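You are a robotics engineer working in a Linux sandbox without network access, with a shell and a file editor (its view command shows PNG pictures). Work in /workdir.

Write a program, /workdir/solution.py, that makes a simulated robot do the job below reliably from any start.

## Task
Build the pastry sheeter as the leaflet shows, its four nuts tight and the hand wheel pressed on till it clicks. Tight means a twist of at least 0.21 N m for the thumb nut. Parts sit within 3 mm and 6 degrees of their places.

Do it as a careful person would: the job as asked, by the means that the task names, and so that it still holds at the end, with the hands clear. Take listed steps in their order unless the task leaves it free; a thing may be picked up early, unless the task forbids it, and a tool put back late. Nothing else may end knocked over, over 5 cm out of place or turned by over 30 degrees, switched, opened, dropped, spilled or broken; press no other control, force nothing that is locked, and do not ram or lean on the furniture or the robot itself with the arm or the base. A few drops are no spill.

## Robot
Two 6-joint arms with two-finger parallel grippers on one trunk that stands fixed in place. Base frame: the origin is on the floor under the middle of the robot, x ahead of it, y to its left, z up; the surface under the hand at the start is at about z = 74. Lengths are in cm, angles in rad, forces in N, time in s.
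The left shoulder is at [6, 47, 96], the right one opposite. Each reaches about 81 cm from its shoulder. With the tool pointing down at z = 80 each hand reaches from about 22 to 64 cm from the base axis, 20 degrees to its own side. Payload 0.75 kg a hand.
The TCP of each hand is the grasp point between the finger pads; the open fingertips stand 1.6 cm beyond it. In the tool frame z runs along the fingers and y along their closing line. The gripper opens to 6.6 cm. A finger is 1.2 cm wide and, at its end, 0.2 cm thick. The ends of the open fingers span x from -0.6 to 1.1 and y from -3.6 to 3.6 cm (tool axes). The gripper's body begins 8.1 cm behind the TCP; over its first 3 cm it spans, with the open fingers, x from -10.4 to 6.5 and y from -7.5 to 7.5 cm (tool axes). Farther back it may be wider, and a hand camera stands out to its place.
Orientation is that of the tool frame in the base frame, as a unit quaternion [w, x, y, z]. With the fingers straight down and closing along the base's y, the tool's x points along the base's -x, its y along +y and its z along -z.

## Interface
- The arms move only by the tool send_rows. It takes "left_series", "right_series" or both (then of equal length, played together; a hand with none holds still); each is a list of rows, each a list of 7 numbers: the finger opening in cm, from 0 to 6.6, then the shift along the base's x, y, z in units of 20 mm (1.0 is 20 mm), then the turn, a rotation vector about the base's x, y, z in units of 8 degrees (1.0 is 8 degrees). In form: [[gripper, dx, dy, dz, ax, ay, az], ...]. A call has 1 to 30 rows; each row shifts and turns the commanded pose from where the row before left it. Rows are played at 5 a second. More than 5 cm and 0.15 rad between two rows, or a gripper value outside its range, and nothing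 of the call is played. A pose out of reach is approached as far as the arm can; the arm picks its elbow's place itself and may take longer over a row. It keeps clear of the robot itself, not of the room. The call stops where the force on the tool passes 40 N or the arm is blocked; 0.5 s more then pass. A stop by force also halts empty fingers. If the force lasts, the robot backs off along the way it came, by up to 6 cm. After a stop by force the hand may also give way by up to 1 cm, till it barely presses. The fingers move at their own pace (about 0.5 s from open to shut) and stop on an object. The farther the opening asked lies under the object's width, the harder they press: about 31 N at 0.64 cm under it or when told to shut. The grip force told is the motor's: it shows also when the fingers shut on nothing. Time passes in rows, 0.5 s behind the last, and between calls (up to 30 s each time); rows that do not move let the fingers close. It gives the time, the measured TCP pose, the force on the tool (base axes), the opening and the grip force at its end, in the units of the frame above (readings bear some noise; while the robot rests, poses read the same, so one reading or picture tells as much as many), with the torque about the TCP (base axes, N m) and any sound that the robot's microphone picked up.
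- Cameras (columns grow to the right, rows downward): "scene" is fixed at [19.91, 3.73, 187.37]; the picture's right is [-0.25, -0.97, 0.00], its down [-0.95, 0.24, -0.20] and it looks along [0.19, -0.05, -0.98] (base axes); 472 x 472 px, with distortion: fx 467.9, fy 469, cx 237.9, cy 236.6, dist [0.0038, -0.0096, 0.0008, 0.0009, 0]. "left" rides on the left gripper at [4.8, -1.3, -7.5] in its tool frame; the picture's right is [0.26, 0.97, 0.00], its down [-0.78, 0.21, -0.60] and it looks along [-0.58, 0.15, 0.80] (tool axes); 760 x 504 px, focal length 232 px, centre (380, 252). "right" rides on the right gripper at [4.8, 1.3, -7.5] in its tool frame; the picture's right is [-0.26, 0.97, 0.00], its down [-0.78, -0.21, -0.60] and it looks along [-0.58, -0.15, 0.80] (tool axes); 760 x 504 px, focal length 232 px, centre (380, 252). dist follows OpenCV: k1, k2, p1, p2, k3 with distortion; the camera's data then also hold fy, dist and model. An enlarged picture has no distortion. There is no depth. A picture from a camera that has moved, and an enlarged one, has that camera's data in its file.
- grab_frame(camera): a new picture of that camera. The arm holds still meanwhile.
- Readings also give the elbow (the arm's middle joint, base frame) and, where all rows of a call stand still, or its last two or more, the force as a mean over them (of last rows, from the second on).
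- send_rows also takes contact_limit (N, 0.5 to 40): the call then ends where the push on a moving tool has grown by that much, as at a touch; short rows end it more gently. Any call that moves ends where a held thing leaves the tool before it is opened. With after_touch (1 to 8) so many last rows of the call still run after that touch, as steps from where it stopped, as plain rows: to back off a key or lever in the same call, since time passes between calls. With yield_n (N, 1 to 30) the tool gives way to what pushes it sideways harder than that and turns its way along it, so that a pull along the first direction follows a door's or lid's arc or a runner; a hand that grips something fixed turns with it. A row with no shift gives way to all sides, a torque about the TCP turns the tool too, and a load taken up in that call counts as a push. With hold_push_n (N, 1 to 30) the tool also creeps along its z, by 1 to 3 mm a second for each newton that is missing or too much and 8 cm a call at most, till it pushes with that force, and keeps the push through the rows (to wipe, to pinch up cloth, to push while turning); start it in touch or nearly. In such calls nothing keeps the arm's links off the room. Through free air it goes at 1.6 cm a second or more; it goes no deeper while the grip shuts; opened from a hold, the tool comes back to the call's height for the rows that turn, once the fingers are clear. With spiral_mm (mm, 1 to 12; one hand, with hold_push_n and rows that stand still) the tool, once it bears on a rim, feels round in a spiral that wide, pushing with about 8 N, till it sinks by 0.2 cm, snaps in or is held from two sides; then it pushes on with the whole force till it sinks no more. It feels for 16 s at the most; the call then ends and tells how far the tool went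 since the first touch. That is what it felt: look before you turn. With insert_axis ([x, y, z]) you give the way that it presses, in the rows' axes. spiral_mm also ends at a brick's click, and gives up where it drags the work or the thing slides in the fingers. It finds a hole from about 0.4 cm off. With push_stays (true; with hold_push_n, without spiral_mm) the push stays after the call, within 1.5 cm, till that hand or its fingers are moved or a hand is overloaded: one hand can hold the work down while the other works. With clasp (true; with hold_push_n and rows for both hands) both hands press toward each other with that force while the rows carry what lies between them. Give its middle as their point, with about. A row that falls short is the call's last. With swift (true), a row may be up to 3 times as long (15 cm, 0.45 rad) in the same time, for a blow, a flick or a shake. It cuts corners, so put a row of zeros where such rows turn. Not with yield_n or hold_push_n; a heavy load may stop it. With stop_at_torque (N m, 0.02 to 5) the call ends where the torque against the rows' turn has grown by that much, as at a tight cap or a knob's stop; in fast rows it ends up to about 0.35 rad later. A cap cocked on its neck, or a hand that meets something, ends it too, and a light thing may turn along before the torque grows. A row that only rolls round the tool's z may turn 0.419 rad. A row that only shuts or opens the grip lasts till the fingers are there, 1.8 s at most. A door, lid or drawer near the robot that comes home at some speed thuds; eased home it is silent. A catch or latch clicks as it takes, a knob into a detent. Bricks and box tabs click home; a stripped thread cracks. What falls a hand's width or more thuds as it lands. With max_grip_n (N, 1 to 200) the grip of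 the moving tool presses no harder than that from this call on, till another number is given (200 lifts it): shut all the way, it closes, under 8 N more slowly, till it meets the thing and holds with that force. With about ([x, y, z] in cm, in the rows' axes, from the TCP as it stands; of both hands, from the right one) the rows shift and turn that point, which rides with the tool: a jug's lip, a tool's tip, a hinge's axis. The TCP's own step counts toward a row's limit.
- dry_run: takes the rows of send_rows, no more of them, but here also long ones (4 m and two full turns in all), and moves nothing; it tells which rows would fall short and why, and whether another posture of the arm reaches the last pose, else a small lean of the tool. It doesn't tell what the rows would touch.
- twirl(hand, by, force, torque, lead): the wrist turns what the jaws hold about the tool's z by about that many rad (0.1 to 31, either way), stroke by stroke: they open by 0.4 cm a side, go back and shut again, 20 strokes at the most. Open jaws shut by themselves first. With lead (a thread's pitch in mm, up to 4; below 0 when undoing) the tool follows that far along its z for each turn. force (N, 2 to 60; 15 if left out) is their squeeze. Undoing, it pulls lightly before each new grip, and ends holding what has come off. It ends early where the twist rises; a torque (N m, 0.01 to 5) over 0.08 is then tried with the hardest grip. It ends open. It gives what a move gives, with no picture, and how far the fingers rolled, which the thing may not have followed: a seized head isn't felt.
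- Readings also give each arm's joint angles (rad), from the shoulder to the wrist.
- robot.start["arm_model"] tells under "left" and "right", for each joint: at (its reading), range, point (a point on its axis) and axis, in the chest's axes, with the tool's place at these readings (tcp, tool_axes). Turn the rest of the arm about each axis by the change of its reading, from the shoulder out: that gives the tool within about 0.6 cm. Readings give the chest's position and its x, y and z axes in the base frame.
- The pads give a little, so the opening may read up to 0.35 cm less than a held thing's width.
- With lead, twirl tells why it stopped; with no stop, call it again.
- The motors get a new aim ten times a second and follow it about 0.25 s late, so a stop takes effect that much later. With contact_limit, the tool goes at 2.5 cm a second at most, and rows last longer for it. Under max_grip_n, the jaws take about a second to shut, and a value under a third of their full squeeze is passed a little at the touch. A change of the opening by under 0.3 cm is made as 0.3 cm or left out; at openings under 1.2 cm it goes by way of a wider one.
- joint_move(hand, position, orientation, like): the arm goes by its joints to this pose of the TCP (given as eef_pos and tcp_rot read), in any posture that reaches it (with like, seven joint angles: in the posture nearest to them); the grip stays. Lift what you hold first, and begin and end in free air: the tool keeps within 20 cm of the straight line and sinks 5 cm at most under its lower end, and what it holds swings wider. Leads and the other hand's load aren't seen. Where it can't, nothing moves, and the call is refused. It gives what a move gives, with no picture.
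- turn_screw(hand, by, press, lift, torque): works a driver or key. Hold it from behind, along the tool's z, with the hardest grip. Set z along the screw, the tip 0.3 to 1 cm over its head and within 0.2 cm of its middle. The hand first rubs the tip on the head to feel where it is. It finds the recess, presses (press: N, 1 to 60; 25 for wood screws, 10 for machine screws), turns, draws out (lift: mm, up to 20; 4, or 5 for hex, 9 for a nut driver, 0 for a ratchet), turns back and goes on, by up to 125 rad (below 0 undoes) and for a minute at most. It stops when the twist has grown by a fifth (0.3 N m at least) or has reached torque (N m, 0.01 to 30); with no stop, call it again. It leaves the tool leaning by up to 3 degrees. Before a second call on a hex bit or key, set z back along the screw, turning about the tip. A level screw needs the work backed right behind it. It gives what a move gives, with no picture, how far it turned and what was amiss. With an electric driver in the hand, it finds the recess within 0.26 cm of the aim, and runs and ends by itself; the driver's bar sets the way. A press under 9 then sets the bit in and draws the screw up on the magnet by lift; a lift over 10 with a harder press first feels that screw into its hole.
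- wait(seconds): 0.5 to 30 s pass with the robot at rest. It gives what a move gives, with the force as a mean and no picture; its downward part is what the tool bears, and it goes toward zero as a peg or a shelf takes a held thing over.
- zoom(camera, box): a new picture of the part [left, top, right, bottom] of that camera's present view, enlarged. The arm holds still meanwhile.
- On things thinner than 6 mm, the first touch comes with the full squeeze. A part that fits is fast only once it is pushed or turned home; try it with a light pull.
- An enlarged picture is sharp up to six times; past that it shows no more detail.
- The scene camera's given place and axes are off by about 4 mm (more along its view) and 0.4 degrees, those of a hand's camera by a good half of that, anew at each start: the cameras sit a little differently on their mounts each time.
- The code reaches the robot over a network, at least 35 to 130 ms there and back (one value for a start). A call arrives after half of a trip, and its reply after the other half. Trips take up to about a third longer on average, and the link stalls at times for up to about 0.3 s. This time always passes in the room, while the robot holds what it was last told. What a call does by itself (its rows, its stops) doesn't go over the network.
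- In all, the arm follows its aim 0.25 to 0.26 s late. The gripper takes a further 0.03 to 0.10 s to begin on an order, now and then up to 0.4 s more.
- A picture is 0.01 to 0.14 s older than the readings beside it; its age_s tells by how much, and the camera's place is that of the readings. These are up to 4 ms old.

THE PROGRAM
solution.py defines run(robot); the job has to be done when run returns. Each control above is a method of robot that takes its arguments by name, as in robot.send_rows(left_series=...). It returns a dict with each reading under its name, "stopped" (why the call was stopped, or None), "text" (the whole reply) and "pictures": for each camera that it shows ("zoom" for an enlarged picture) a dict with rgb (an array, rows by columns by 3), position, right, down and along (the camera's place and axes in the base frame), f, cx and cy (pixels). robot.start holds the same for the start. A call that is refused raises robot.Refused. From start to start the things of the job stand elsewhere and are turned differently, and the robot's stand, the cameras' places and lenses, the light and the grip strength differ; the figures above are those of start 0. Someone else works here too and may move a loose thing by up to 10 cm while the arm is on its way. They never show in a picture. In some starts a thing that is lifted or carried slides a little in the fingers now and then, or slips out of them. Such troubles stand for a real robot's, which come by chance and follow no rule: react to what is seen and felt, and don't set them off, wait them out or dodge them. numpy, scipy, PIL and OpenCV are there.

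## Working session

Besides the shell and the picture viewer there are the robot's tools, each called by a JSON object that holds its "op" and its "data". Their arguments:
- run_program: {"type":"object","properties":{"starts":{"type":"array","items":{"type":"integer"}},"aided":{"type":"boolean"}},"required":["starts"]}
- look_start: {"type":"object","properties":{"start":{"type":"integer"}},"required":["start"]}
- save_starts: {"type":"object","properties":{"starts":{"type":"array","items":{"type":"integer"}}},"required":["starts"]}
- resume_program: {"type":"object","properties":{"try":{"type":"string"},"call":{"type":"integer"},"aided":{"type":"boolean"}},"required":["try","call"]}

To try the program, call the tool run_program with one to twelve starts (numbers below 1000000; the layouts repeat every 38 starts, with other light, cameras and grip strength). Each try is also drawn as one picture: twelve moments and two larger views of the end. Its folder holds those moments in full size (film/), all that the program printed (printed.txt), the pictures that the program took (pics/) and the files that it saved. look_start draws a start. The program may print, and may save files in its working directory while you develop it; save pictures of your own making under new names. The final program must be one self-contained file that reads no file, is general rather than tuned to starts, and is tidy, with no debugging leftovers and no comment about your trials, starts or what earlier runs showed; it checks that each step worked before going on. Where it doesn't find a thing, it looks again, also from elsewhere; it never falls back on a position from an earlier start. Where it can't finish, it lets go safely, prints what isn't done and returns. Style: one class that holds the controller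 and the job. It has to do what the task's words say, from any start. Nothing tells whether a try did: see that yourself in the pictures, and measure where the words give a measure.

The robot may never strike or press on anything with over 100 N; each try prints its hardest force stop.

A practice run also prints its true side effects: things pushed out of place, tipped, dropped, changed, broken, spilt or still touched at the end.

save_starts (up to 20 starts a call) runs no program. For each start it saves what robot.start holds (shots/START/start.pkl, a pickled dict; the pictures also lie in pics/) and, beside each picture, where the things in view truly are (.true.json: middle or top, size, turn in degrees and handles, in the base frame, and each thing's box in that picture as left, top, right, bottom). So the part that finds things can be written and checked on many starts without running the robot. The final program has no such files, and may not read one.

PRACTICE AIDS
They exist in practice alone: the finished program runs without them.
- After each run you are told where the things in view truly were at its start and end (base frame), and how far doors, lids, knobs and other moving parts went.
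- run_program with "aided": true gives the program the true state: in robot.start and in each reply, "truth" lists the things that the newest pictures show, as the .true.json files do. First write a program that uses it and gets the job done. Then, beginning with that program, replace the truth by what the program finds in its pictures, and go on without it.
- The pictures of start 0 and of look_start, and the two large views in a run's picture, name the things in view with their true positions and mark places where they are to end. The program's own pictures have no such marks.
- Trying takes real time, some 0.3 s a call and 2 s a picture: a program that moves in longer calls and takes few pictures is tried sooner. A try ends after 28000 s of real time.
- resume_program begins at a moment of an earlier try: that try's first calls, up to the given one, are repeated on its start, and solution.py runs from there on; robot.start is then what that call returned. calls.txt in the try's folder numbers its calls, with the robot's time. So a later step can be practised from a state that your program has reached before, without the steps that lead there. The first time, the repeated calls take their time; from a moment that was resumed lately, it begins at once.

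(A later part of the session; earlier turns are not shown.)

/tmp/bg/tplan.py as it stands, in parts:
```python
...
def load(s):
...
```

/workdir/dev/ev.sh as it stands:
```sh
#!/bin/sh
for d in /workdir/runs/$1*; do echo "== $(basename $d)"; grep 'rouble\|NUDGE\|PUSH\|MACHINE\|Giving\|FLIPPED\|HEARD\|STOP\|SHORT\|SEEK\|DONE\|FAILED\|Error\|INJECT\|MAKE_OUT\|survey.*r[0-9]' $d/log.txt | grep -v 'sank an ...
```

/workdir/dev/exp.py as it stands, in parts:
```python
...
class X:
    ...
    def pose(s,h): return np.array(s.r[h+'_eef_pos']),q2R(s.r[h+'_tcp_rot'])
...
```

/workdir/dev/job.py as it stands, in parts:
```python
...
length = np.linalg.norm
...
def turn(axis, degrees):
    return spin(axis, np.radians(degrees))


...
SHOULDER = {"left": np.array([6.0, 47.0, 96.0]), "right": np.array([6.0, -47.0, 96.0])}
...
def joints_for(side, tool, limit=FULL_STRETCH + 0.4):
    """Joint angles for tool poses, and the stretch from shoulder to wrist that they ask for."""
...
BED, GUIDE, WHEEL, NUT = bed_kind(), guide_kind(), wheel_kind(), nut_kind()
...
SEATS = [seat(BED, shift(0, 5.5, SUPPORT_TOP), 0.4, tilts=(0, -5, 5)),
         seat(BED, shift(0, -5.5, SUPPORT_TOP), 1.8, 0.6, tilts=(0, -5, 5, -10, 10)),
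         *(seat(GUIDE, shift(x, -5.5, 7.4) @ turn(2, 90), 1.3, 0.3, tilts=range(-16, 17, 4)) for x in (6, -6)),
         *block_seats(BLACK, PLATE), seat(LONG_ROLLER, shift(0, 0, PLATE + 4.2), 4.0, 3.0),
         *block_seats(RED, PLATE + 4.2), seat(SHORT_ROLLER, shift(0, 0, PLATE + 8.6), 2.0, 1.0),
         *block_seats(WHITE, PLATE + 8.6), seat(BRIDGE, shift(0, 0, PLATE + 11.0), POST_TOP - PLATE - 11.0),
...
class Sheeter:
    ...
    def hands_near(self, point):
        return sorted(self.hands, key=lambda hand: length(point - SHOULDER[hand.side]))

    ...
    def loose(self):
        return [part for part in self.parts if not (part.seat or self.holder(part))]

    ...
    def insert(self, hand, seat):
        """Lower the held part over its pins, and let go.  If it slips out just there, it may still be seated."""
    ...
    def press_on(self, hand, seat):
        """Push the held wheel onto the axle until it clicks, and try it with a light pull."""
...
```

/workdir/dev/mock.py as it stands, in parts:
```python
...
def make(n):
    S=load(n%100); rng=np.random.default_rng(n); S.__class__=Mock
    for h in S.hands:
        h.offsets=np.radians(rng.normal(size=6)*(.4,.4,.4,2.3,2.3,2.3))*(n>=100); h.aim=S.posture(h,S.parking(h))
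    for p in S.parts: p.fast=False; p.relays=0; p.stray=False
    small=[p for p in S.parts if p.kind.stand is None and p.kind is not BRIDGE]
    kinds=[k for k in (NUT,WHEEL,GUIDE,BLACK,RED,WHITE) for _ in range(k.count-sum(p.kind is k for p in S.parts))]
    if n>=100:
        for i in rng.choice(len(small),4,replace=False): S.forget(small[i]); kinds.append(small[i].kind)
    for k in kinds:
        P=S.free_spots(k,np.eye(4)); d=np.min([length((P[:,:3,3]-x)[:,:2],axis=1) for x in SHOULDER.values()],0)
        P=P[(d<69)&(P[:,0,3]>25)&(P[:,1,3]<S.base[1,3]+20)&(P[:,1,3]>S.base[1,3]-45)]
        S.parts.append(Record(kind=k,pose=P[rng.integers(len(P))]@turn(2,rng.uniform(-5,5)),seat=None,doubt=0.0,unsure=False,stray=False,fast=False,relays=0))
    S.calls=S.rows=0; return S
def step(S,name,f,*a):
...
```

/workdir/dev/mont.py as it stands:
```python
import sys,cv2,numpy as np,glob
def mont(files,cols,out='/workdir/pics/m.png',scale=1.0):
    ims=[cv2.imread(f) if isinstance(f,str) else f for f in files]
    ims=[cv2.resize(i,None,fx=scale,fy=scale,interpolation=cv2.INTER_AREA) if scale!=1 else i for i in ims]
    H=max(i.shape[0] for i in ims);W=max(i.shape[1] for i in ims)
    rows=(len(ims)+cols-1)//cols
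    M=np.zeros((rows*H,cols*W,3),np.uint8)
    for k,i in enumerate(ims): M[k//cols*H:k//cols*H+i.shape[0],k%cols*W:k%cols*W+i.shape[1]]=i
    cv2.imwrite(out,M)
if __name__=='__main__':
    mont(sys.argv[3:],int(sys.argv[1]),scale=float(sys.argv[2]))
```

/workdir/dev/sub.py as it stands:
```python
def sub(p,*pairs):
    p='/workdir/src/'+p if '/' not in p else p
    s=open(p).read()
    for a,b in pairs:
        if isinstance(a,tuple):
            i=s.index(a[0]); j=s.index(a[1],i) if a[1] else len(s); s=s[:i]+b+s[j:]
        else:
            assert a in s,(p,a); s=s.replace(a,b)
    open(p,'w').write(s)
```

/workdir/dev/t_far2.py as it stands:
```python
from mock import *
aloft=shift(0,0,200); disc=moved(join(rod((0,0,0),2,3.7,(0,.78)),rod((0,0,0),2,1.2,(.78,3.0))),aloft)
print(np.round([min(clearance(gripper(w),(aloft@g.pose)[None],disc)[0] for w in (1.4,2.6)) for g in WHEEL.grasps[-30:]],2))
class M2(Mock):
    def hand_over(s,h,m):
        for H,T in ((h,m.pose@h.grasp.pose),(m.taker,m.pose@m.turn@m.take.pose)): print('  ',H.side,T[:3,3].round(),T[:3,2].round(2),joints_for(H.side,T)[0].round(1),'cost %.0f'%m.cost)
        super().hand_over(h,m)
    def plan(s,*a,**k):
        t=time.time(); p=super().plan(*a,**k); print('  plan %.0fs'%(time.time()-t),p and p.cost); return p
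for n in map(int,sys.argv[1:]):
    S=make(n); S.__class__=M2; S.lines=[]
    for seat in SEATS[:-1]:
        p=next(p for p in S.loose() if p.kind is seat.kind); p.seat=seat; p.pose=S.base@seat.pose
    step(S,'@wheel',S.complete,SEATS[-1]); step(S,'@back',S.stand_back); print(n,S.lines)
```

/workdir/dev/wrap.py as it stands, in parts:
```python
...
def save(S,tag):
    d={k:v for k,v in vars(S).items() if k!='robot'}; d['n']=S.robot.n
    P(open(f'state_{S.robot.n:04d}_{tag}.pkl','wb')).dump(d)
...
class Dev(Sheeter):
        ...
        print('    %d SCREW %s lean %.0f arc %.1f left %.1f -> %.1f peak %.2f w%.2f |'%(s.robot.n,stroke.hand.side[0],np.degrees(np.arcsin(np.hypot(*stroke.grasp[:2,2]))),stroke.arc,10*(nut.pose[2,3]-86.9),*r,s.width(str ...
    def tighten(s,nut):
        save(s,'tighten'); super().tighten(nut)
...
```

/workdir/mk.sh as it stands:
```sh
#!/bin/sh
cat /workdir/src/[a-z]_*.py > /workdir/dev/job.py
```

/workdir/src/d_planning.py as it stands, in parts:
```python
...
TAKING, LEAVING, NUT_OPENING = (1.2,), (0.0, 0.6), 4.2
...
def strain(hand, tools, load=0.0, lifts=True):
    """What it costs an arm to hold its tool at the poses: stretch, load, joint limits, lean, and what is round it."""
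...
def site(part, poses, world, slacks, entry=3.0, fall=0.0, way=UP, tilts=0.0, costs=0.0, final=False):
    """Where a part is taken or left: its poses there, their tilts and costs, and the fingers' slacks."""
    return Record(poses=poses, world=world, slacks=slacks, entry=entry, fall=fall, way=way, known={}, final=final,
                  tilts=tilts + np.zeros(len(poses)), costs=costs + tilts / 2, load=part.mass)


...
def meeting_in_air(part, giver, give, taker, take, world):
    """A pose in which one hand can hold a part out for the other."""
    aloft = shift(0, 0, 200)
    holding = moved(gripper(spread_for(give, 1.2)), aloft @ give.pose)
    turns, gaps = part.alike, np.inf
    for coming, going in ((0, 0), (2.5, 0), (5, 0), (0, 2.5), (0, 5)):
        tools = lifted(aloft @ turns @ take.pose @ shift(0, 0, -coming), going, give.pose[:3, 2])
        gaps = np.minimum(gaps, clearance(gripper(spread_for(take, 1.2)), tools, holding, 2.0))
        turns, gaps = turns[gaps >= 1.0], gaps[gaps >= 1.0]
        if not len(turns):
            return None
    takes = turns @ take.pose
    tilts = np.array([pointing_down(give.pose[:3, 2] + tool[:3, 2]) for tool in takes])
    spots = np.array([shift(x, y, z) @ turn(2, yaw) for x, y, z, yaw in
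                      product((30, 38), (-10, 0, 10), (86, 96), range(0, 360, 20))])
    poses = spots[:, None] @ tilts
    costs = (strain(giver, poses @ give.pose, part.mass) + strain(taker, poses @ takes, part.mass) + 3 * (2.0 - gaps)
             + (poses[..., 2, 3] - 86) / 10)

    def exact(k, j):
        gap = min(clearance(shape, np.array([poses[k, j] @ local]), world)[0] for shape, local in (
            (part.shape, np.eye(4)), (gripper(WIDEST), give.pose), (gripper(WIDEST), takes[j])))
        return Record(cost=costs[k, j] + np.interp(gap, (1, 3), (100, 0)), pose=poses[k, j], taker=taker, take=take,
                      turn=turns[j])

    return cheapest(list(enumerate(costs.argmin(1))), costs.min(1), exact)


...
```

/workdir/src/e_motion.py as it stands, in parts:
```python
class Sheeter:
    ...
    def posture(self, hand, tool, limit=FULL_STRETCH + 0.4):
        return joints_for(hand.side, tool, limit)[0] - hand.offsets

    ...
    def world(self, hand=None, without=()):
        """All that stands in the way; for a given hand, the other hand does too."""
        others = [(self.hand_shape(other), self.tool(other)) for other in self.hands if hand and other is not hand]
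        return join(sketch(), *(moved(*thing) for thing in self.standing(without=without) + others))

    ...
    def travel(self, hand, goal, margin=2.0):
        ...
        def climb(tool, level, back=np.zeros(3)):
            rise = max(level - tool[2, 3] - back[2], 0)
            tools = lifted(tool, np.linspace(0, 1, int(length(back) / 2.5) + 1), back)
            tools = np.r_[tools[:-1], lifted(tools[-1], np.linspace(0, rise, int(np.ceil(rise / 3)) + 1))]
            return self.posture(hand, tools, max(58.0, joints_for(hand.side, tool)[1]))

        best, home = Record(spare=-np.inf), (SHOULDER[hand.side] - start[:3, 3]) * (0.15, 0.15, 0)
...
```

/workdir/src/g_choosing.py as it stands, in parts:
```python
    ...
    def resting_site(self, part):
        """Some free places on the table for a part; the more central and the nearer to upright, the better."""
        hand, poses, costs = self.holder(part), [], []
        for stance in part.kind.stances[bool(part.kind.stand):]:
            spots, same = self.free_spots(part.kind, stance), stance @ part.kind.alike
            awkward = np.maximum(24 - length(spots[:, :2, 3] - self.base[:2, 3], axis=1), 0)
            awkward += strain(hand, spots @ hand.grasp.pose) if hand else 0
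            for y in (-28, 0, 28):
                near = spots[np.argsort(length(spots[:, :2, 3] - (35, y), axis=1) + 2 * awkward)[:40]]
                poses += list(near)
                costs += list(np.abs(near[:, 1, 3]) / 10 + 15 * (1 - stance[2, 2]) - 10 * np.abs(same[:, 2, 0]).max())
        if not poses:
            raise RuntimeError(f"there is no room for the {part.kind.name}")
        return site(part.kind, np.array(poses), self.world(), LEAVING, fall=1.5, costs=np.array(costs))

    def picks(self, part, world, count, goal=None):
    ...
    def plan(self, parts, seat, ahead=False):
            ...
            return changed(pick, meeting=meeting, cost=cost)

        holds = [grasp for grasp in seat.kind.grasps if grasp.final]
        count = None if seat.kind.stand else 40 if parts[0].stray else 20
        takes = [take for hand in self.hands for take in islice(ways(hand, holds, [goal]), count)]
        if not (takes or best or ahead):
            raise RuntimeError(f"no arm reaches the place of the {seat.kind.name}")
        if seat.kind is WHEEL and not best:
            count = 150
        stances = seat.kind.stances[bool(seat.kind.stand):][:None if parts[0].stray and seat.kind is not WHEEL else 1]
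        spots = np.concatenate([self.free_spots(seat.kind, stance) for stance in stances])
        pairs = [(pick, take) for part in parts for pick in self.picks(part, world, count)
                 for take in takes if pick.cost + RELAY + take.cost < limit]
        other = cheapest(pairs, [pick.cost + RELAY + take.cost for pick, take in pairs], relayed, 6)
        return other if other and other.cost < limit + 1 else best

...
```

```bash
cd /workdir && cat > /tmp/e.py <<'E'
import sys; sys.path.insert(0,'/workdir/dev')
from sub import sub
sub('d_planning.py',
("turns, gaps = turns[gaps >= 1.0], gaps[gaps >= 1.0]","turns, gaps = turns[gaps >= 0.7], gaps[gaps >= 0.7]"),
('''    costs = (strain(giver, poses @ give.pose, part.mass) + strain(taker, poses @ takes, part.mass) + 3 * (2.0 - gaps)
             + (poses[..., 2, 3] - 86) / 10)''','''    costs = (strain(giver, poses @ give.pose, part.mass) + strain(taker, poses @ takes, part.mass)
             + np.interp(gaps, (0.7, 1, 2), (14, 3, 0)) + (poses[..., 2, 3] - 86) / 10)'''))
sub('g_choosing.py',
('''        """Some free places on the table for a part; the more central and the nearer to upright, the better."""
''','''        """Some free places on the table for a part; the more central and the nearer to upright, the better.

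        A wheel's crank had best point away from the arm that may have to hold it out for the other.
        """
'''),
('''        return site(part.kind, np.array(poses), self.world(), LEAVING, fall=1.5, costs=np.array(costs))
''','''        poses, costs = np.array(poses), np.array(costs)
        if part.kind is WHEEL:
            away = poses[:, :3, 3] - SHOULDER[self.hands_near((self.base @ SEATS[-1].pose)[:3, 3])[1].side]
            costs += 4 * (1 - (poses[:, :3, 0] * away).sum(1) / length(away, axis=1))
        return site(part.kind, poses, self.world(), LEAVING, fall=1.5, costs=costs)
'''),
("count = 150","count = 220"))
sub('e_motion.py',
('''            return self.posture(hand, tools, max(58.0, joints_for(hand.side, tool)[1]))
''','''            postures = self.posture(hand, tools, max(58.0, joints_for(hand.side, tool)[1]))
            return np.clip(np.unwrap(postures, axis=0), -3.0, 3.0)
'''))
E
python3 /tmp/e.py && ./mk.sh && export OMP_NUM_THREADS=1 OPENBLAS_NUM_THREADS=1 && cd dev && python3 t_far2.py 9 23 29; python3 -c "
import pickle
st=pickle.load(open('/workdir/shots/9/start.pkl','rb')); m=st['arm_model']['right']; print([j['range'] for j in (m['joints'] if 'joints' in m else m)])"
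```

```text
[0.51 0.55 0.6  0.66 0.64 0.62 0.9  0.87 0.85 0.66 0.64 0.62 0.51 0.55
 0.6  0.51 0.55 0.6  0.66 0.64 0.62 0.9  0.87 0.85 0.66 0.64 0.62 0.51
 0.55 0.6 ]
  plan 2s None
  plan 0s None
  plan 1s 47.427224032795515
  plan 0s 46.47973961763815
   left [30.  2. 88.] [-0.01 -0.84 -0.54] [-0.9  0.4  2.  -1.8  0.6  2.5] cost 15
   right [28.  0. 91.] [ 0.01  0.84 -0.54] [0.9 0.4 2.  1.7 0.5 1. ] cost 15
  plan 0s 14.52489127150315
9 ['@wheel c47 r+0.0/+0 >T(31,-0) l+0.0/+10 >Ar+2.7/+75', '@back c0 ']
  plan 2s None
  plan 0s None
  plan 1s 45.267432805176746
  plan 0s 44.276821793674536
   right [30. -2. 88.] [-0.01  0.84 -0.54] [ 0.9  0.4  2.   1.8  0.6 -2.5] cost 14
   left [28. -0. 91.] [ 0.01 -0.84 -0.54] [-0.9  0.4  2.  -1.7  0.5 -1. ] cost 14
  plan 0s 12.365100043884313
23 ['@wheel c45 r+0.0/+20 >T(28,-5) r+0.0/+10 >Al+2.7/+75', '@back c0 ']
  plan 1s 44.58091541050254
  plan 0s 38.948282106691465
   right [ 32. -11.  88.] [-0.68  0.47 -0.56] [ 0.6  0.6  1.5  0.9  1.5 -2.5] cost 15
   left [ 30. -11.  91.] [ 0.68 -0.47 -0.56] [-1.4  0.7  1.4  1.2  0.7  1.6] cost 15
  plan 0s 6.666207462584861
29 ['@wheel c45 r+0.0/+14~ >Al+2.7/+78', '@back c0 ']Traceback (most recent call last):
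  File "<string>", line 3, in <module>
    st=pickle.load(open('/workdir/shots/9/start.pkl','rb')); m=st['arm_model']['right']; print([j['range'] for j in (m['joints'] if 'joints' in m else m)])
                                                                                                ~^^^^^^^^^
TypeError: string indices must be integers, not 'str'
```

```bash
cd /workdir && cat > /tmp/e.py <<'E'
import sys; sys.path.insert(0,'/workdir/dev')
from sub import sub
sub('d_planning.py',
("turns, gaps = turns[gaps >= 0.7], gaps[gaps >= 0.7]","turns, gaps = turns[gaps >= 1.0], gaps[gaps >= 1.0]"),
('''    costs = (strain(giver, poses @ give.pose, part.mass) + strain(taker, poses @ takes, part.mass)
             + np.interp(gaps, (0.7, 1, 2), (14, 3, 0)) + (poses[..., 2, 3] - 86) / 10)''','''    costs = (strain(giver, poses @ give.pose, part.mass) + strain(taker, poses @ takes, part.mass) + 3 * (2.0 - gaps)
             + (poses[..., 2, 3] - 86) / 10)'''))
sub('/workdir/dev/t_far2.py',("    step(S,'@wheel'","    if n>=100:\n        w=S.loose()[0]; w.pose=w.pose@turn(2,n*37.)\n    step(S,'@wheel'"),("S.__class__=M2","S.__class__=M2 if n<100 else Mock"),("print(np.round","0 and print(np.round"))
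E
python3 /tmp/e.py && ./mk.sh && export OMP_NUM_THREADS=1 OPENBLAS_NUM_THREADS=1 && cd dev && (python3 t_far2.py 109 209 309 123 223 323 129 229 329 > /tmp/o2 & python3 t_far2.py 9 23 29; wait; cat /tmp/o2); python3 -c "
import pickle
st=pickle.load(open('/workdir/shots/9/start.pkl','rb')); m=st['arm_model']['right']; print(str(m)[:900])"
```

```text
  plan 2s None
  plan 0s None
  plan 2s 46.45431816453495
  plan 0s 43.78224264922291
   left [30. -8. 88.] [-0.01 -0.88 -0.47] [-1.   0.6  1.7 -1.8  0.5  2.5] cost 9
   right [ 28. -10.  91.] [ 0.01  0.88 -0.47] [0.7 0.2 2.3 1.9 0.8 0.6] cost 9
  plan 0s 14.524891271503124
9 ['@wheel c46 r+0.0/+0 >T(31,-0) l+0.0/+20 >Ar+2.7/+75', '@back c0 ']
  plan 2s None
  plan 0s None
  plan 3s 46.353566599210716
  plan 0s 41.61313997043889
   right [30. -2. 88.] [-0.01  0.88 -0.47] [ 0.9  0.4  2.1  1.9  0.7 -2.7] cost 9
   left [28. -0. 91.] [ 0.01 -0.88 -0.47] [-0.9  0.4  2.  -1.9  0.6 -0.7] cost 9
  plan 0s 12.365100043884347
23 ['@wheel c46 r+0.0/+20 >T(28,-5) r+0.0/+20 >Al+2.7/+75', '@back c0 ']
  plan 2s 44.25181222155109
  plan 0s None
  plan 1s 39.36982600589178
  plan 0s 37.45542509057629
   right [ 32. -11.  88.] [-0.77  0.45 -0.44] [0.6 0.8 1.4 0.9 1.6 1.1] cost 9
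   left [31. -9. 91.] [ 0.77 -0.45 -0.44] [-1.4  0.6  1.5  1.5  0.7 -2.1] cost 9
  plan 0s 8.186585219409462
29 ['@wheel c44 r+0.0/+14~ >T(28,-12) r+0.0/+20 >Al+2.7/+72', '@back c0 ']
109 ['@wheel c48 r+0.0/+20 >T(35,-0) l+0.0/+30 >Ar+2.7/-75', '@back c0 ']
209 ['@wheel c46 r+0.0/+0 >T(31,-0) l+0.0/+20 >Ar+2.7/+75', '@back c0 ']
309 ['@wheel c47 r+0.0/+0 >T(31,-0) l+0.0/+20 >Ar+2.7/+75', '@back c0 ']
123 ['@wheel c51 r+0.0/+40 >Al+2.7/+75', '@back c0 ']
223 ['@wheel c45 r+0.0/+30 >Al+2.7/+72', '@back c0 ']
323 ['@wheel c49 r+0.0/+40 >Al+2.7/+75', '@back c0 ']
129 ['@wheel c38 r+0.0/+20 >Al+2.7/+78', '@back c0 ']
229 ['@wheel c40 r+0.0/+20 >Al+2.7/+72', '@back c0 ']
329 ['@wheel c43 r+0.0/-10 >T(28,-12) r+0.0/+40 >Al+2.7/+75', '@back c0 ']
{'at': [0.55728, -0.01955, 0.0, 1.56155, -0.00122, 1.61268, 0.55519], 'range': [[-3.05433, 3.05433], [-1.81514, 1.22173], [0.0, 0.0], [0.03491, 3.10669], [-3.05433, 3.05433], [-1.8326, 2.19911], [-3.05433, 3.05433]], 'point': [[6.0, -47.0, -4.8], [6.0, -47.0, 0.0], [6.0, -47.0, 0.0], [10.56, -44.16, 30.11], [27.52, -33.59, 30.68], [36.01, -28.3, 30.97], [35.9, -28.38, 20.5]], 'axis': [[0.0, 0.0, 1.0], [-0.5289, 0.8487, 0.0], [0.0, 0.0, 0.0], [-0.5289, 0.8487, 0.0], [0.8483, 0.5287, 0.0287], [-0.5289, 0.8487, -0.0012], [-0.0105, -0.008, -0.9999]], 'slides': [False, False, False, False, False, False, False], 'tcp': [35.8, -28.46, 11.0], 'tool_axes': [[-1.0, -0.0013, 0.0097], [-0.0013, 1.0, -0.0079], [-0.0097, -0.008, -0.9999]]}
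```

```bash
cd /workdir && cat dev/main_quick.py; ls dev/resume.txt dev/keepviews 2>&1
```

```text
import os; os.environ['OMP_NUM_THREADS']=os.environ['OPENBLAS_NUM_THREADS']='1'
import sys; sys.path.insert(0,'/workdir/dev')
from wrap import *
CAP[0]=40
def run(robot):
    s,resumed=begin(robot)
    try:
        s.persist(s.get_ready); s.persist(s.fetch_ahead)
        for seat in SEATS[:13]+SEATS[17:]+SEATS[13:17]: s.persist(s.mount,seat)
        save(s,'end'); s.log('DONE cpu %.0f'%time.process_time())
    except Exception: traceback.print_exc(file=sys.stdout); s.log('FAILED cpu %.0f'%time.process_time())
ls: cannot access 'dev/resume.txt': No such file or directory
ls: cannot access 'dev/keepviews': No such file or directory
```

```bash
cd /workdir && sed -i 's/for seat in SEATS\[:13\]+SEATS\[17:\]+SEATS\[13:17\]: s.persist(s.mount,seat)/for seat in SEATS[:17]: s.persist(s.mount,seat)\n        CAP[0]=(time.time()-T0)\/60+7; s.persist(s.mount,SEATS[17]); s.persist(s.stand_back)/' dev/main_quick.py && cp dev/main_quick.py solution.py && python3 - <<'E'
import sys; sys.path.insert(0,'/workdir/dev')
from sub import sub
sub('/workdir/dev/wrap.py',("    def tighten(s,nut):","    def press_on(s,hand,seat):\n        save(s,'press'); super().press_on(hand,seat)\n    def tighten(s,nut):"))
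E
cat solution.py
```

```text
import os; os.environ['OMP_NUM_THREADS']=os.environ['OPENBLAS_NUM_THREADS']='1'
import sys; sys.path.insert(0,'/workdir/dev')
from wrap import *
CAP[0]=40
def run(robot):
    s,resumed=begin(robot)
    try:
        s.persist(s.get_ready); s.persist(s.fetch_ahead)
        for seat in SEATS[:17]: s.persist(s.mount,seat)
        CAP[0]=(time.time()-T0)/60+7; s.persist(s.mount,SEATS[17]); s.persist(s.stand_back)
        save(s,'end'); s.log('DONE cpu %.0f'%time.process_time())
    except Exception: traceback.print_exc(file=sys.stdout); s.log('FAILED cpu %.0f'%time.process_time())
```

{"op": "run_program", "data": {"starts": [9,23,29,3]}}

```text
start 9: the program ran to its end; ended at 333 s after 255 calls; force stops 1, the hardest at 40 N; side effects: sh guide0 is still touched; picture: runs/051_start9/film.png
truly, at the start (base frame, cm): sheeter base middle [51.5, -15.0, 81.1], turned -3.0 degrees; black bearing block middle [31.7, -27.0, 76.1], turned -110.0 degrees; black bearing block middle [33.2, -36.9, 76.1], turned -113.0 degrees; red bearing block middle [65.3, -37.5, 76.2], turned -170.0 degrees; red bearing block middle [30.9, -14.4, 76.2], turned 78.0 degrees; white bearing block middle [33.4, -48.2, 75.2], turned -85.0 degrees; white bearing block middle [33.2, -53.5, 75.2], turned -80.0 degrees; long-axle roller middle [30.4, 16.2, 77.0], turned 180.0 degrees; short-axle roller middle [38.0, 17.7, 77.0], turned 180.0 degrees; steel dough bed middle [49.6, 11.1, 75.4], turned -53.0 degrees; yellow dough guide middle [61.0, -28.1, 74.9], turned -112.0 degrees; steel dough bed middle [56.8, 16.5, 75.4], turned -53.0 degrees; yellow dough guide middle [59.7, -38.5, 74.9], turned 174.0 degrees; bridge plate middle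 [44.1, -39.2, 75.5], turned -88.0 degrees; thumb nut middle [38.1, 1.1, 74.7], turned 142.0 degrees; thumb nut middle [36.7, -7.9, 74.7], turned 84.0 degrees
truly, at the end (base frame, cm): sheeter base middle [51.5, -15.0, 81.1], turned -3.0 degrees; black bearing block middle [31.7, -27.0, 76.1], turned -110.0 degrees; black bearing block middle [33.2, -36.9, 76.1], turned -113.0 degrees; red bearing block middle [65.3, -37.5, 76.2], turned -170.0 degrees; red bearing block middle [30.9, -14.4, 76.2], turned 78.0 degrees; white bearing block middle [33.4, -48.2, 75.2], turned -85.0 degrees; white bearing block middle [33.2, -53.5, 75.2], turned -80.0 degrees; long-axle roller middle [30.4, 16.2, 77.0], turned 180.0 degrees; short-axle roller middle [38.0, 17.7, 77.0], turned 180.0 degrees; steel dough bed middle [51.8, -9.5, 81.2], turned 177.0 degrees; yellow dough guide middle [10.9, -22.2, 100.6], turned 170.0 degrees; steel dough bed middle [51.2, -20.5, 81.2], turned 177.0 degrees; yellow dough guide middle [57.3, -20.8, 82.4], turned 177.0 degrees; bridge plate middle [44.1, -39.2, 75.5], turned -88.0 degrees; thumb nut middle [38.1, 1.1, 74.7], turned 142.0 degrees; thumb nut middle [36.7, -7.9, 74.7], turned 84.0 degrees

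start 23: the program ran to its end; ended at 1102 s after 852 calls; force stops 1, the hardest at 40 N; side effects: sh wheel is still touched; picture: runs/051_start23/film.png
truly, at the start (base frame, cm): sheeter base middle [46.7, 12.6, 81.1], turned -7.0 degrees; black bearing block middle [26.0, -2.8, 76.1], turned 85.0 degrees; black bearing block middle [26.7, 2.6, 76.1], turned -93.0 degrees; red bearing block middle [27.0, -13.2, 76.2], turned -96.0 degrees; red bearing block middle [28.5, -17.5, 76.2], turned -90.0 degrees; white bearing block middle [29.3, -22.9, 75.2], turned -96.0 degrees; white bearing block middle [30.7, -28.8, 75.2], turned -93.0 degrees; long-axle roller middle [26.0, 37.2, 77.0], turned -171.0 degrees; short-axle roller middle [33.3, 39.8, 77.0], turned -171.0 degrees; steel dough bed middle [44.5, 43.3, 75.4], turned -84.0 degrees; yellow dough guide middle [44.3, -4.0, 74.9], turned 90.0 degrees; steel dough bed middle [53.4, 44.2, 75.4], turned -84.0 degrees; yellow dough guide middle [59.2, -28.6, 74.9], turned 86.0 degrees; bridge plate middle [43.0, -18.6, 75.5], turned -103.0 degrees; thumb nut middle [24.6, 8.0, 74.7], turned -114.0 degrees; thumb nut middle [31.0, 14.2, 74.7], turned 153.0 degrees
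truly, at the end (base frame, cm): sheeter base middle [46.7, 12.6, 81.1], turned -7.0 degrees; black bearing block middle [38.0, 13.7, 77.5], turned -7.0 degrees; red bearing block middle [55.5, 11.5, 81.8], turned 173.0 degrees; red bearing block middle [38.0, 13.7, 81.8], turned 173.0 degrees; white bearing block middle [38.0, 13.7, 85.2], turned 172.0 degrees; white bearing block middle [55.4, 11.4, 85.2], turned -7.0 degrees; long-axle roller middle [48.3, 12.4, 79.6], turned 83.0 degrees; short-axle roller middle [46.8, 12.6, 84.0], turned 83.0 degrees; steel dough bed middle [47.5, 18.0, 81.2], turned -7.0 degrees; yellow dough guide middle [40.0, 7.8, 82.4], turned 172.0 degrees; steel dough bed middle [46.1, 7.2, 81.2], turned -7.0 degrees; yellow dough guide middle [52.0, 6.3, 82.4], turned -8.0 degrees; bridge plate middle [46.7, 12.5, 87.9], turned -7.0 degrees; thumb nut middle [38.4, 16.5, 88.5], turned 124.0 degrees; thumb nut middle [37.7, 10.9, 88.5], turned 26.0 degrees; thumb nut middle [55.8, 14.2, 88.5], turned -126.0 degrees

start 29: the program ran to its end; ended at 1129 s after 869 calls; force stops 0; side effects: sh wheel is still touched; picture: runs/051_start29/film.png
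truly, at the start (base frame, cm): sheeter base middle [43.2, 6.0, 81.1], turned -1.0 degrees; black bearing block middle [30.6, -7.4, 76.1], turned 109.0 degrees; black bearing block middle [27.1, -15.5, 76.1], turned -110.0 degrees; red bearing block middle [29.3, -22.8, 76.2], turned -102.0 degrees; red bearing block middle [26.5, -31.2, 76.2], turned -78.0 degrees; white bearing block middle [51.9, -31.6, 75.2], turned -31.0 degrees; white bearing block middle [25.6, -38.5, 75.2], turned -90.0 degrees; long-axle roller middle [24.8, 29.6, 77.0], turned -177.0 degrees; short-axle roller middle [32.3, 31.4, 77.0], turned -177.0 degrees; steel dough bed middle [45.8, 29.6, 75.4], turned -96.0 degrees; yellow dough guide middle [56.8, -11.8, 74.9], turned 78.0 degrees; steel dough bed middle [54.8, 28.7, 75.4], turned -96.0 degrees; yellow dough guide middle [59.7, -30.7, 74.9], turned 112.0 degrees; bridge plate middle [39.9, -23.5, 75.5], turned -92.0 degrees; thumb nut middle [28.5, 11.9, 74.7], turned -11.0 degrees; thumb nut middle [26.9, -1.5, 74.7], turned 45.0 degrees
truly, at the end (base frame, cm): sheeter base middle [43.2, 6.0, 81.1], turned -1.0 degrees; black bearing block middle [34.5, 6.1, 77.5], turned 179.0 degrees; red bearing block middle [34.3, 6.2, 81.8], turned 179.0 degrees; red bearing block middle [52.1, 5.9, 81.8], turned 179.0 degrees; white bearing block middle [52.1, 5.9, 85.2], turned 179.0 degrees; white bearing block middle [34.5, 6.2, 85.2], turned 179.0 degrees; long-axle roller middle [44.9, 6.0, 79.6], turned -91.0 degrees; short-axle roller middle [43.4, 6.0, 84.0], turned -91.0 degrees; steel dough bed middle [43.3, 11.5, 81.2], turned -1.0 degrees; yellow dough guide middle [49.2, 0.3, 82.4], turned 179.0 degrees; steel dough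 bed middle [43.2, 0.5, 81.2], turned -1.0 degrees; yellow dough guide middle [37.1, 0.5, 82.4], turned 179.0 degrees; bridge plate middle [43.2, 6.0, 87.9], turned -1.0 degrees; thumb nut middle [52.0, 3.1, 88.5], turned 38.0 degrees; thumb nut middle [34.4, 8.9, 88.5], turned 158.0 degrees; thumb nut middle [52.0, 8.7, 88.5], turned 162.0 degrees

start 3: the program ran to its end; ended at 1620 s after 803 calls; force stops 0; side effects: none; picture: runs/051_start3/film.png
truly, at the start (base frame, cm): sheeter base middle [42.0, 2.5, 81.1], turned -90.0 degrees; black bearing block middle [29.6, -15.3, 76.1], turned 43.0 degrees; black bearing block middle [62.7, -16.2, 76.1], turned 131.0 degrees; red bearing block middle [25.5, -23.8, 76.2], turned -90.0 degrees; red bearing block middle [27.9, -28.0, 76.2], turned -90.0 degrees; white bearing block middle [31.4, -37.4, 75.2], turned -95.0 degrees; white bearing block middle [26.8, -2.2, 75.2], turned 98.0 degrees; long-axle roller middle [27.0, 31.8, 77.0], turned 179.0 degrees; short-axle roller middle [34.7, 33.2, 77.0], turned 179.0 degrees; steel dough bed middle [45.5, 29.7, 75.4], turned -91.0 degrees; yellow dough guide middle [58.8, 3.3, 74.9], turned 175.0 degrees; steel dough bed middle [54.5, 29.6, 75.4], turned -91.0 degrees; yellow dough guide middle [62.4, -27.5, 74.9], turned -173.0 degrees; bridge plate middle [41.7, -28.7, 75.5], turned 92.0 degrees; thumb nut middle [33.6, 18.0, 74.7], turned -55.0 degrees; thumb nut middle [24.3, 8.3, 74.7], turned -50.0 degrees
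truly, at the end (base frame, cm): sheeter base middle [42.0, 2.5, 81.1], turned -90.0 degrees; black bearing block middle [29.6, -15.3, 76.1], turned 43.0 degrees; black bearing block middle [62.7, -16.2, 76.1], turned 131.0 degrees; red bearing block middle [25.5, -23.8, 76.2], turned -90.0 degrees; red bearing block middle [27.9, -28.0, 76.2], turned -90.0 degrees; white bearing block middle [31.4, -37.4, 75.2], turned -95.0 degrees; white bearing block middle [26.8, -2.2, 75.2], turned 98.0 degrees; long-axle roller middle [27.0, 31.8, 77.0], turned 179.0 degrees; short-axle roller middle [34.7, 33.2, 77.0], turned 179.0 degrees; steel dough bed middle [47.6, 2.5, 81.2], turned -90.0 degrees; yellow dough guide middle [28.4, 17.3, 74.9], turned 120.0 degrees; steel dough bed middle [42.8, 6.7, 77.5], turned -81.0 degrees; yellow dough guide middle [62.4, -27.5, 74.9], turned -173.0 degrees; bridge plate middle [41.7, -28.7, 75.5], turned 92.0 degrees; thumb nut middle [33.6, 18.0, 74.7], turned -55.0 degrees; thumb nut middle [24.3, 8.3, 74.7], turned -50.0 degrees
```

```bash
cd /workdir; dev/ev.sh 051 130 22; tail -12 runs/051_start9/log.txt | cut -c1-150
```

```text
== 051_start23
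255 SEEK [ 0. 0.3 -61.7] [-0.2 -0.1 0. ]
STOP 343 row 2 (left hand): the force on the tool passed its limit at 40 N (the readings are from 
343 SEEK [ 0.1 1.1 -46.4] [-1.1 0.4 -0.4]
2 Trouble: the hand wheel cannot be put down
RuntimeError: the hand wheel cannot be put down
852 m22 FAILED cpu 120
== 051_start29
358 SEEK [ -0.1 -1.9 -73.7] [ 0.2 -0.2 -0.9]
387 SEEK [ -6.5 1.8 -12.8] [-0.4 -0.2 0.5]
Trouble: the short-axle roller has missed its pins
471 SEEK [ -0.9 -0.9 -24.9] [ 3.5 -1. 0.1]
501 SEEK [-0.2 -0.2 -6.5] [ 0.1 -0.4 0.2]
503 SEEK [ 0.1 0.1 -13.7] [-0.4 -0.2 -0.1]
668 SEEK [-0.7 0.7 -6.2] [-0.1 0. -0. ]
Trouble: the hand wheel is not where it was
689 m21 survey hawh(58,-13)r0
693 MAKE_OUT hand whee r3 sc 0.68= n 204 at [ 57.6 -13.2 74.1] up 0/90 2s
1 Trouble: the hand wheel cannot be put down
RuntimeError: the hand wheel cannot be put down
869 m25 FAILED cpu 134
== 051_start3
STOP 146 row 4 (left hand): the held thing left the tool
161 m4 survey dobe(55,32)r0
164 MAKE_OUT dough bed r3 sc 0.78= n 154 at [54.8 29.5 74.9] up 1/90 1s
STOP 181 row 11 (left hand): the held thing left the tool
Trouble: the dough bed is not to be seen on its seat
201 m5 survey dobe(22,40)?3r0
205 MAKE_OUT dough bed r9 sc 0.66= n 252 at [21.2 40.3 75. ] up 8/82 3s
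209 MAKE_OUT dough bed r9 sc 0.47 n 113 at [43. 6.5 77.3] up 46/88 3s
Trouble: the dough bed is out of reach
222 m5 survey dobe(23,-15)?4r0
224 MAKE_OUT dough bed r9 sc 0.35= n 255 at [ 22.4 -13.3 75.7] up 7/84 3s
228 MAKE_OUT dough bed r9 sc 0.44 n 108 at [43. 6.5 77.3] up 46/88 3s
232 MAKE_OUT dough bed r9 sc 0.63 n 219 at [43.1 6.6 77.2] up 44/90 3s
Trouble: the dough bed is out of reach
245 m6 survey dobe(23,-15)?4r0
247 MAKE_OUT dough bed r9 sc 0.37= n 255 at [ 22.4 -13.3 75.9] up 8/82 2s
251 MAKE_OUT dough bed r9 sc 0.34 n 108 at [43.2 6.6 77.2] up 42/89 3s
255 MAKE_OUT dough bed r9 sc 0.34 n 218 at [42.7 6.5 78.2] up 50/90 3s
259 MAKE_OUT dough bed r9 sc 0.32 n 190 at [29.9 -0.8 76.8] up 36/86 3s
264 MAKE_OUT dough bed r9 sc 0.18 n 226 at [45.9 -5.9 85.1] up 47/133 3s
268 MAKE_OUT dough bed r9 sc 0.29 n 186 at [32.9 -3.2 79.4] up 60/118 3s
272 MAKE_OUT dough bed r9 sc 0.26 n 227 at [44.7 32.1 75.2] up 1/89 2s
== 051_start9
STOP 196 row 12 (right hand): the force on the tool passed its limit at 40 N (the readings are fro
211 m5 MACHINE sc 0.70 mm[-0.2 0.1 -1.6] deg[-0.3 0.2 0.6]
214 m5 MACHINE sc 0.60 mm[-0. 0.1 0.9] deg[ 0.5 -0.2 -0.2]
1 Trouble: the dough guide cannot be put down
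RuntimeError: the dough guide cannot be put down
255 m6 FAILED cpu 58
    253 feel dough gui sc 0.00 n 0 mm[-8.2 -0.1  3.8] deg[-0.  0.  0.]
    254 feel dough gui sc 0.00 n 0 mm[-16.2  -0.1   4.2] deg[-0.  0.  0.]
    255 feel dough gui sc 0.00 n 0 mm[  8.7   0.1 -12.4] deg[-0.2 70.   0.4]
Trouble: the dough guide cannot be put down
Traceback (most recent call last):
  File "solution.py", line 9, in run
    for seat in SEATS[:17]: s.persist(s.mount,seat)
                            ~~~~~~~~~^^^^^^^^^^^^^^
  File "/workdir/dev/job.py", line 2254, in persist
    raise RuntimeError(reason)
RuntimeError: the dough guide cannot be put down
255 m6 FAILED cpu 58
```

```bash
cd /workdir && awk '$1>=170 && $1<=232 || /Trouble|STOP|SHORT/' runs/051_start9/log.txt | cut -c1-150 | head -48; echo; tail -n +$(grep -n "plan hand wheel" runs/051_start23/log.txt | head -1 | cut -d: -f1) runs/051_start23/log.txt | grep -v "slide\|settle" | cut -c1-130 | head -32
```

```text
    170 slide [ 0.7 -0.5  0.9] F[4. 2. 6.] d51.8
    171 settle 1 mm[ 0.2 -0.1 -0.2] deg[-0.1 -0.1 -0.2]
    172 slide [-0.3 -0.6 -1. ] F[-1. -1.  5.] d51.6
    173 slide [ 0.  -0.1 -0.1] F[-5. -3.  5.] d51.6
    176 check_seated dough gui sc 0.66 n 136 mm[ 0.4 -0.4  0.2] deg[ 0.1 -0.2  0.2]
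176 m4 plan dough guide 0s cost 4.9 right -2.0/-10 
    181 sight dough gui sc 0.78 n 126 mm[-0.   1.8 -1. ] deg[-0.1 -0.  -0.1]
    182 slide [-0.   0.5  0. ] F[6. 2. 4.] d56.4
    183 sight dough gui sc 0.77 n 126 mm[ 0.3  0.3 -0.1] deg[-0.  -0.  -0.1]
    184 settle 1 mm[-0.3 -0.2 -0.5] deg[ 0.1  0.1 -0.1]
    185 slide [ 1.2 -0.4 -1. ] F[-26. -10.   4.] d56.3
    186 settle 1 mm[-0.6  0.7  1.1] deg[-0.2 -0.1  0.1]
    187 shut 1.29
    188 slide [ 0.8  0.9 -0.6] F[-4. -2. -8.] d56.3
    189 feel dough gui sc 0.48 n 23 mm[-2.  -0.4  8.9] deg[ 0.  -1.3 -0.1]
189 m5 plan dough guide 3s None
    193 feel dough gui sc 0.00 n 0 mm[ 2.7  0.  -9.7] deg[-0.  0.  0.]
    194 feel dough gui sc 0.00 n 0 mm[10.2  0.   1.9] deg[  0.1 -35.   -0.1]
    195 feel dough gui sc 0.39 n 55 mm[-7.3  0.2  1.6] deg[  0.4 -95.1  -0.3]
   STOP 196 send_rows stopped in row 12 (right hand): the force on the tool passed its limit at 40 N (the readings are fro
Trouble: stopped in row 12 (right hand): the force on the tool passed its limit at 40 N (the readings are from after the stop); the commanded pose is 
196 m5 RECOVER [6.41, 1.29]
    197 slide [2.7 3.5 8.5] F[ 11.  12. -10.] d47.2
    198 feel dough gui sc 0.74 n 42 mm[-9.  -0.  -3.9] deg[-0.1 -8.4 -0. ]
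211 m5 MACHINE sc 0.70 mm[-0.2  0.1 -1.6] deg[-0.3  0.2  0.6]
    214 sight_base base sc 0.60 n 237 mm[-0.   0.1  0.8] deg[ 0.5 -0.2 -0.2]
214 m5 MACHINE sc 0.60 mm[-0.   0.1  0.9] deg[ 0.5 -0.2 -0.2]
225 m6 survey 
225 m6 plan dough guide 1s None
Trouble: the dough guide cannot be put down
225 m6 RECOVER [6.41, 1.29]
    226 feel dough gui sc 0.00 n 0 mm[-8.2 -0.1  3.8] deg[-0.  0.  0.]
    227 feel dough gui sc 0.00 n 0 mm[-16.2  -0.1   4.2] deg[-0.  0.  0.]
    228 feel dough gui sc 0.00 n 0 mm[  8.7   0.1 -12.4] deg[-0.2 70.   0.4]
Trouble: the dough guide cannot be put down
228 m6 RECOVER [6.41, 1.29]
    229 feel dough gui sc 0.00 n 0 mm[-8.2 -0.1  3.8] deg[-0.  0.  0.]
    230 feel dough gui sc 0.00 n 0 mm[-16.2  -0.1   4.2] deg[-0.  0.  0.]
    231 feel dough gui sc 0.00 n 0 mm[  8.7   0.1 -12.4] deg[-0.2 70.   0.4]
Trouble: the dough guide cannot be put down
231 m6 RECOVER [6.41, 1.29]
    232 feel dough gui sc 0.00 n 0 mm[-8.2 -0.1  3.8] deg[-0.  0.  0.]
Trouble: the dough guide cannot be put down
Trouble: the dough guide cannot be put down
Trouble: the dough guide cannot be put down
Trouble: the dough guide cannot be put down
Trouble: the dough guide cannot be put down
Trouble: the dough guide cannot be put down

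659 m18 plan hand wheel 1s None
    666 sight hand whee sc 0.65 n 294 mm[ 4.  -0.8 -2.6] deg[ 0.   0.1 -1.2]
    668 sight hand whee sc 0.57 n 269 mm[-0.3 -0.4  0.2] deg[-0.1  0.   0. ]
    674 shut 2.29
    676 feel hand whee sc 0.61 n 206 mm[0.1 0.5 0.2] deg[ 0.6  1.  -0.1]
676 m18 plan hand wheel 0s None
    680 feel hand whee sc 0.65 n 207 mm[-0.4 -0.7 -0.4] deg[-0.1  0.2  0. ]
684 m18 plan hand wheel 3s None
    689 sight hand whee sc 0.60 n 290 mm[-0.7 -0.1 -0.7] deg[ 0.3 -0.   0.4]
    691 sight hand whee sc 0.56 n 266 mm[ 0.1  0.  -0. ] deg[-0.1 -0.   0. ]
    695 shut 2.29
    697 feel hand whee sc 0.62 n 190 mm[ 0.5  0.6 -0. ] deg[ 0.   0.2 -0. ]
697 m19 plan hand wheel 0s None
    699 feel hand whee sc 0.57 n 191 mm[ 0.2  0.4 -0.2] deg[ 0.   0.1 -0.1]
703 m19 plan hand wheel 2s cost 47.0 right +0.0/+20 via [ 30. -10.  86.] +2.7/+72
    708 sight hand whee sc 0.63 n 185 mm[ 1.3  0.9 -0.3] deg[ 0.3 -0.4  0.2]
    710 sight hand whee sc 0.64 n 182 mm[-0.2  0.1 -0.1] deg[-0.1  0.1  0.1]
    715 shut 2.29
    717 feel hand whee sc 0.69 n 171 mm[-0.3  0.6  0.4] deg[ 0.2 -0.   0. ]
717 m19 plan hand wheel 0s cost 44.5 right +0.0/+20 via [ 30. -10.  86.] +2.7/+72
    720 feel hand whee sc 0.53 n 172 mm[ 0.3 -0.6 -0.1] deg[-0.1  0.1  0. ]
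    723 sight hand whee sc 0.71 n 133 mm[-2.3 -1.8  1. ] deg[-0.2  0.9  0.3]
    725 sight hand whee sc 0.66 n 118 mm[-0.   0.2  0.3] deg[-0.3  0.1 -0.7]
    731 shut 1.28
    734 feel hand whee sc 0.69 n 38 mm[ 1.4  1.4 -3. ] deg[ 1.9 -4.5 -0. ]
734 m19 plan hand wheel 0s None
Trouble: the hand wheel cannot be put down
734 m19 RECOVER [1.28, 3.48]
    737 feel hand whee sc 0.71 n 38 mm[0.1 0.4 0.2] deg[-0.1 -0.2  0. ]
752 m20 survey 
752 m20 plan hand wheel 0s None
Trouble: the hand wheel cannot be put down
```

```bash
cd /workdir && python3 dev/mont.py 2 0.8 runs/051_start9/ov/0189_feel.jpg runs/051_start9/ov/0198_feel.jpg runs/051_start23/ov/0725_sight.jpg runs/051_start23/ov/0734_feel.jpg; tail -n +$(grep -n "plan hand wheel" runs/051_start29/log.txt | head -1 | cut -d: -f1) runs/051_start29/log.txt | grep -B14 -A1 "cannot be put down" | cut -c1-130 | head -16
```

```text
    743 shut 2.32
    744 slide [ 0.6  0.  -0.8] F[  9.   9. -11.] d31.3
    745 feel hand whee sc 0.64 n 188 mm[-0.4  0.7  0.3] deg[-0.4  1.1 -0.3]
745 m23 plan hand wheel 0s cost 36.2 right -0.1/+41 via [30. 10. 96.] +2.7/+75
    748 feel hand whee sc 0.66 n 186 mm[ 0.1  0.3 -0.3] deg[ 0. -0.  0.]
    751 sight hand whee sc 0.67 n 137 mm[-3.6 -1.8  0.1] deg[ 0.5 -0.3 -0.2]
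    752 slide [ 0.3  2.1 -3.3] F[-7. 10. -0.] d26.1
    753 sight hand whee sc 0.64 n 114 mm[-0.3  0.5 -0.3] deg[ 0.1 -0.  -0.2]
    756 settle 3 mm[-0.7  0.3  0.3] deg[-0.1 -0.3  0.1]
    757 slide [ 0.9  1.1 -0.4] F[-8. 10.  1.] d27.5
    758 settle 1 mm[-0.1 -1.  -0. ] deg[ 0.1  0.1 -0. ]
    759 shut 1.28
    762 feel hand whee sc 0.81 n 16 mm[ 4.7  2.7 -7.8] deg[ 4.  -7.6 -0. ]
762 m23 plan hand wheel 0s None
Trouble: the hand wheel cannot be put down
762 m23 RECOVER [1.28, 3.51]
```

View /workdir/pics/m.png

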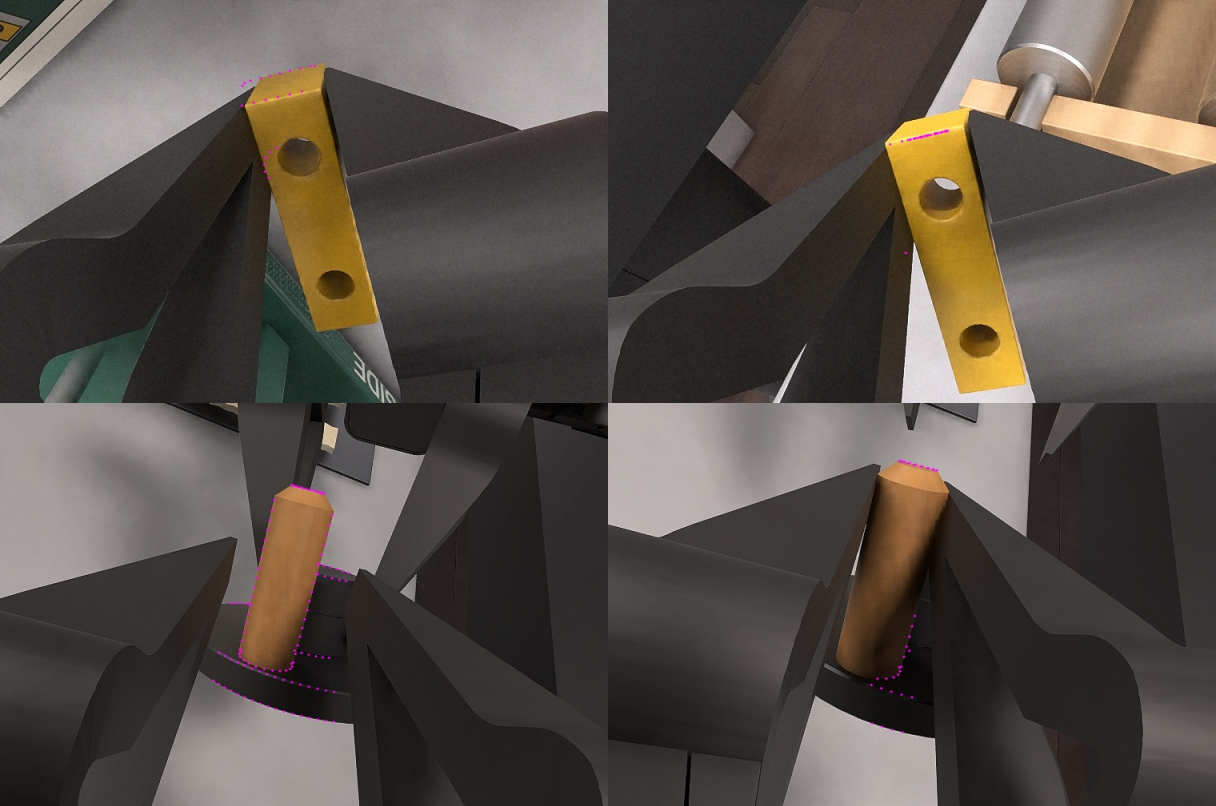

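```bash
cd /workdir && ls runs/051_start9/pics | sed -n 1,8p; ls runs/051_start9/pics | wc -l; grep -c . runs/051_start9/calls.txt; sed -n 187,190p runs/051_start9/calls.txt | cut -c1-200; cat runs/051_start9/pics/$(ls runs/051_start9/pics | grep json | tail -1)
```

```text
000_left.json
000_left.png
000_right.json
000_right.png
000_scene.json
000_scene.png
008_scene.json
008_scene.png
226
255
187 279.3 s send_rows
188 280.8 s send_rows
189 280.9 s zoom
190 286.6 s send_rows
{"position": [8.34, -27.65, 108.44], "right": [-0.9218, 0.3869, -0.0246], "down": [0.2937, 0.7385, 0.6069], "along": [0.253, 0.5523, -0.7943], "f": 316.1, "cx": 410.7, "cy": 301.8, "age_s": 0.019}
```

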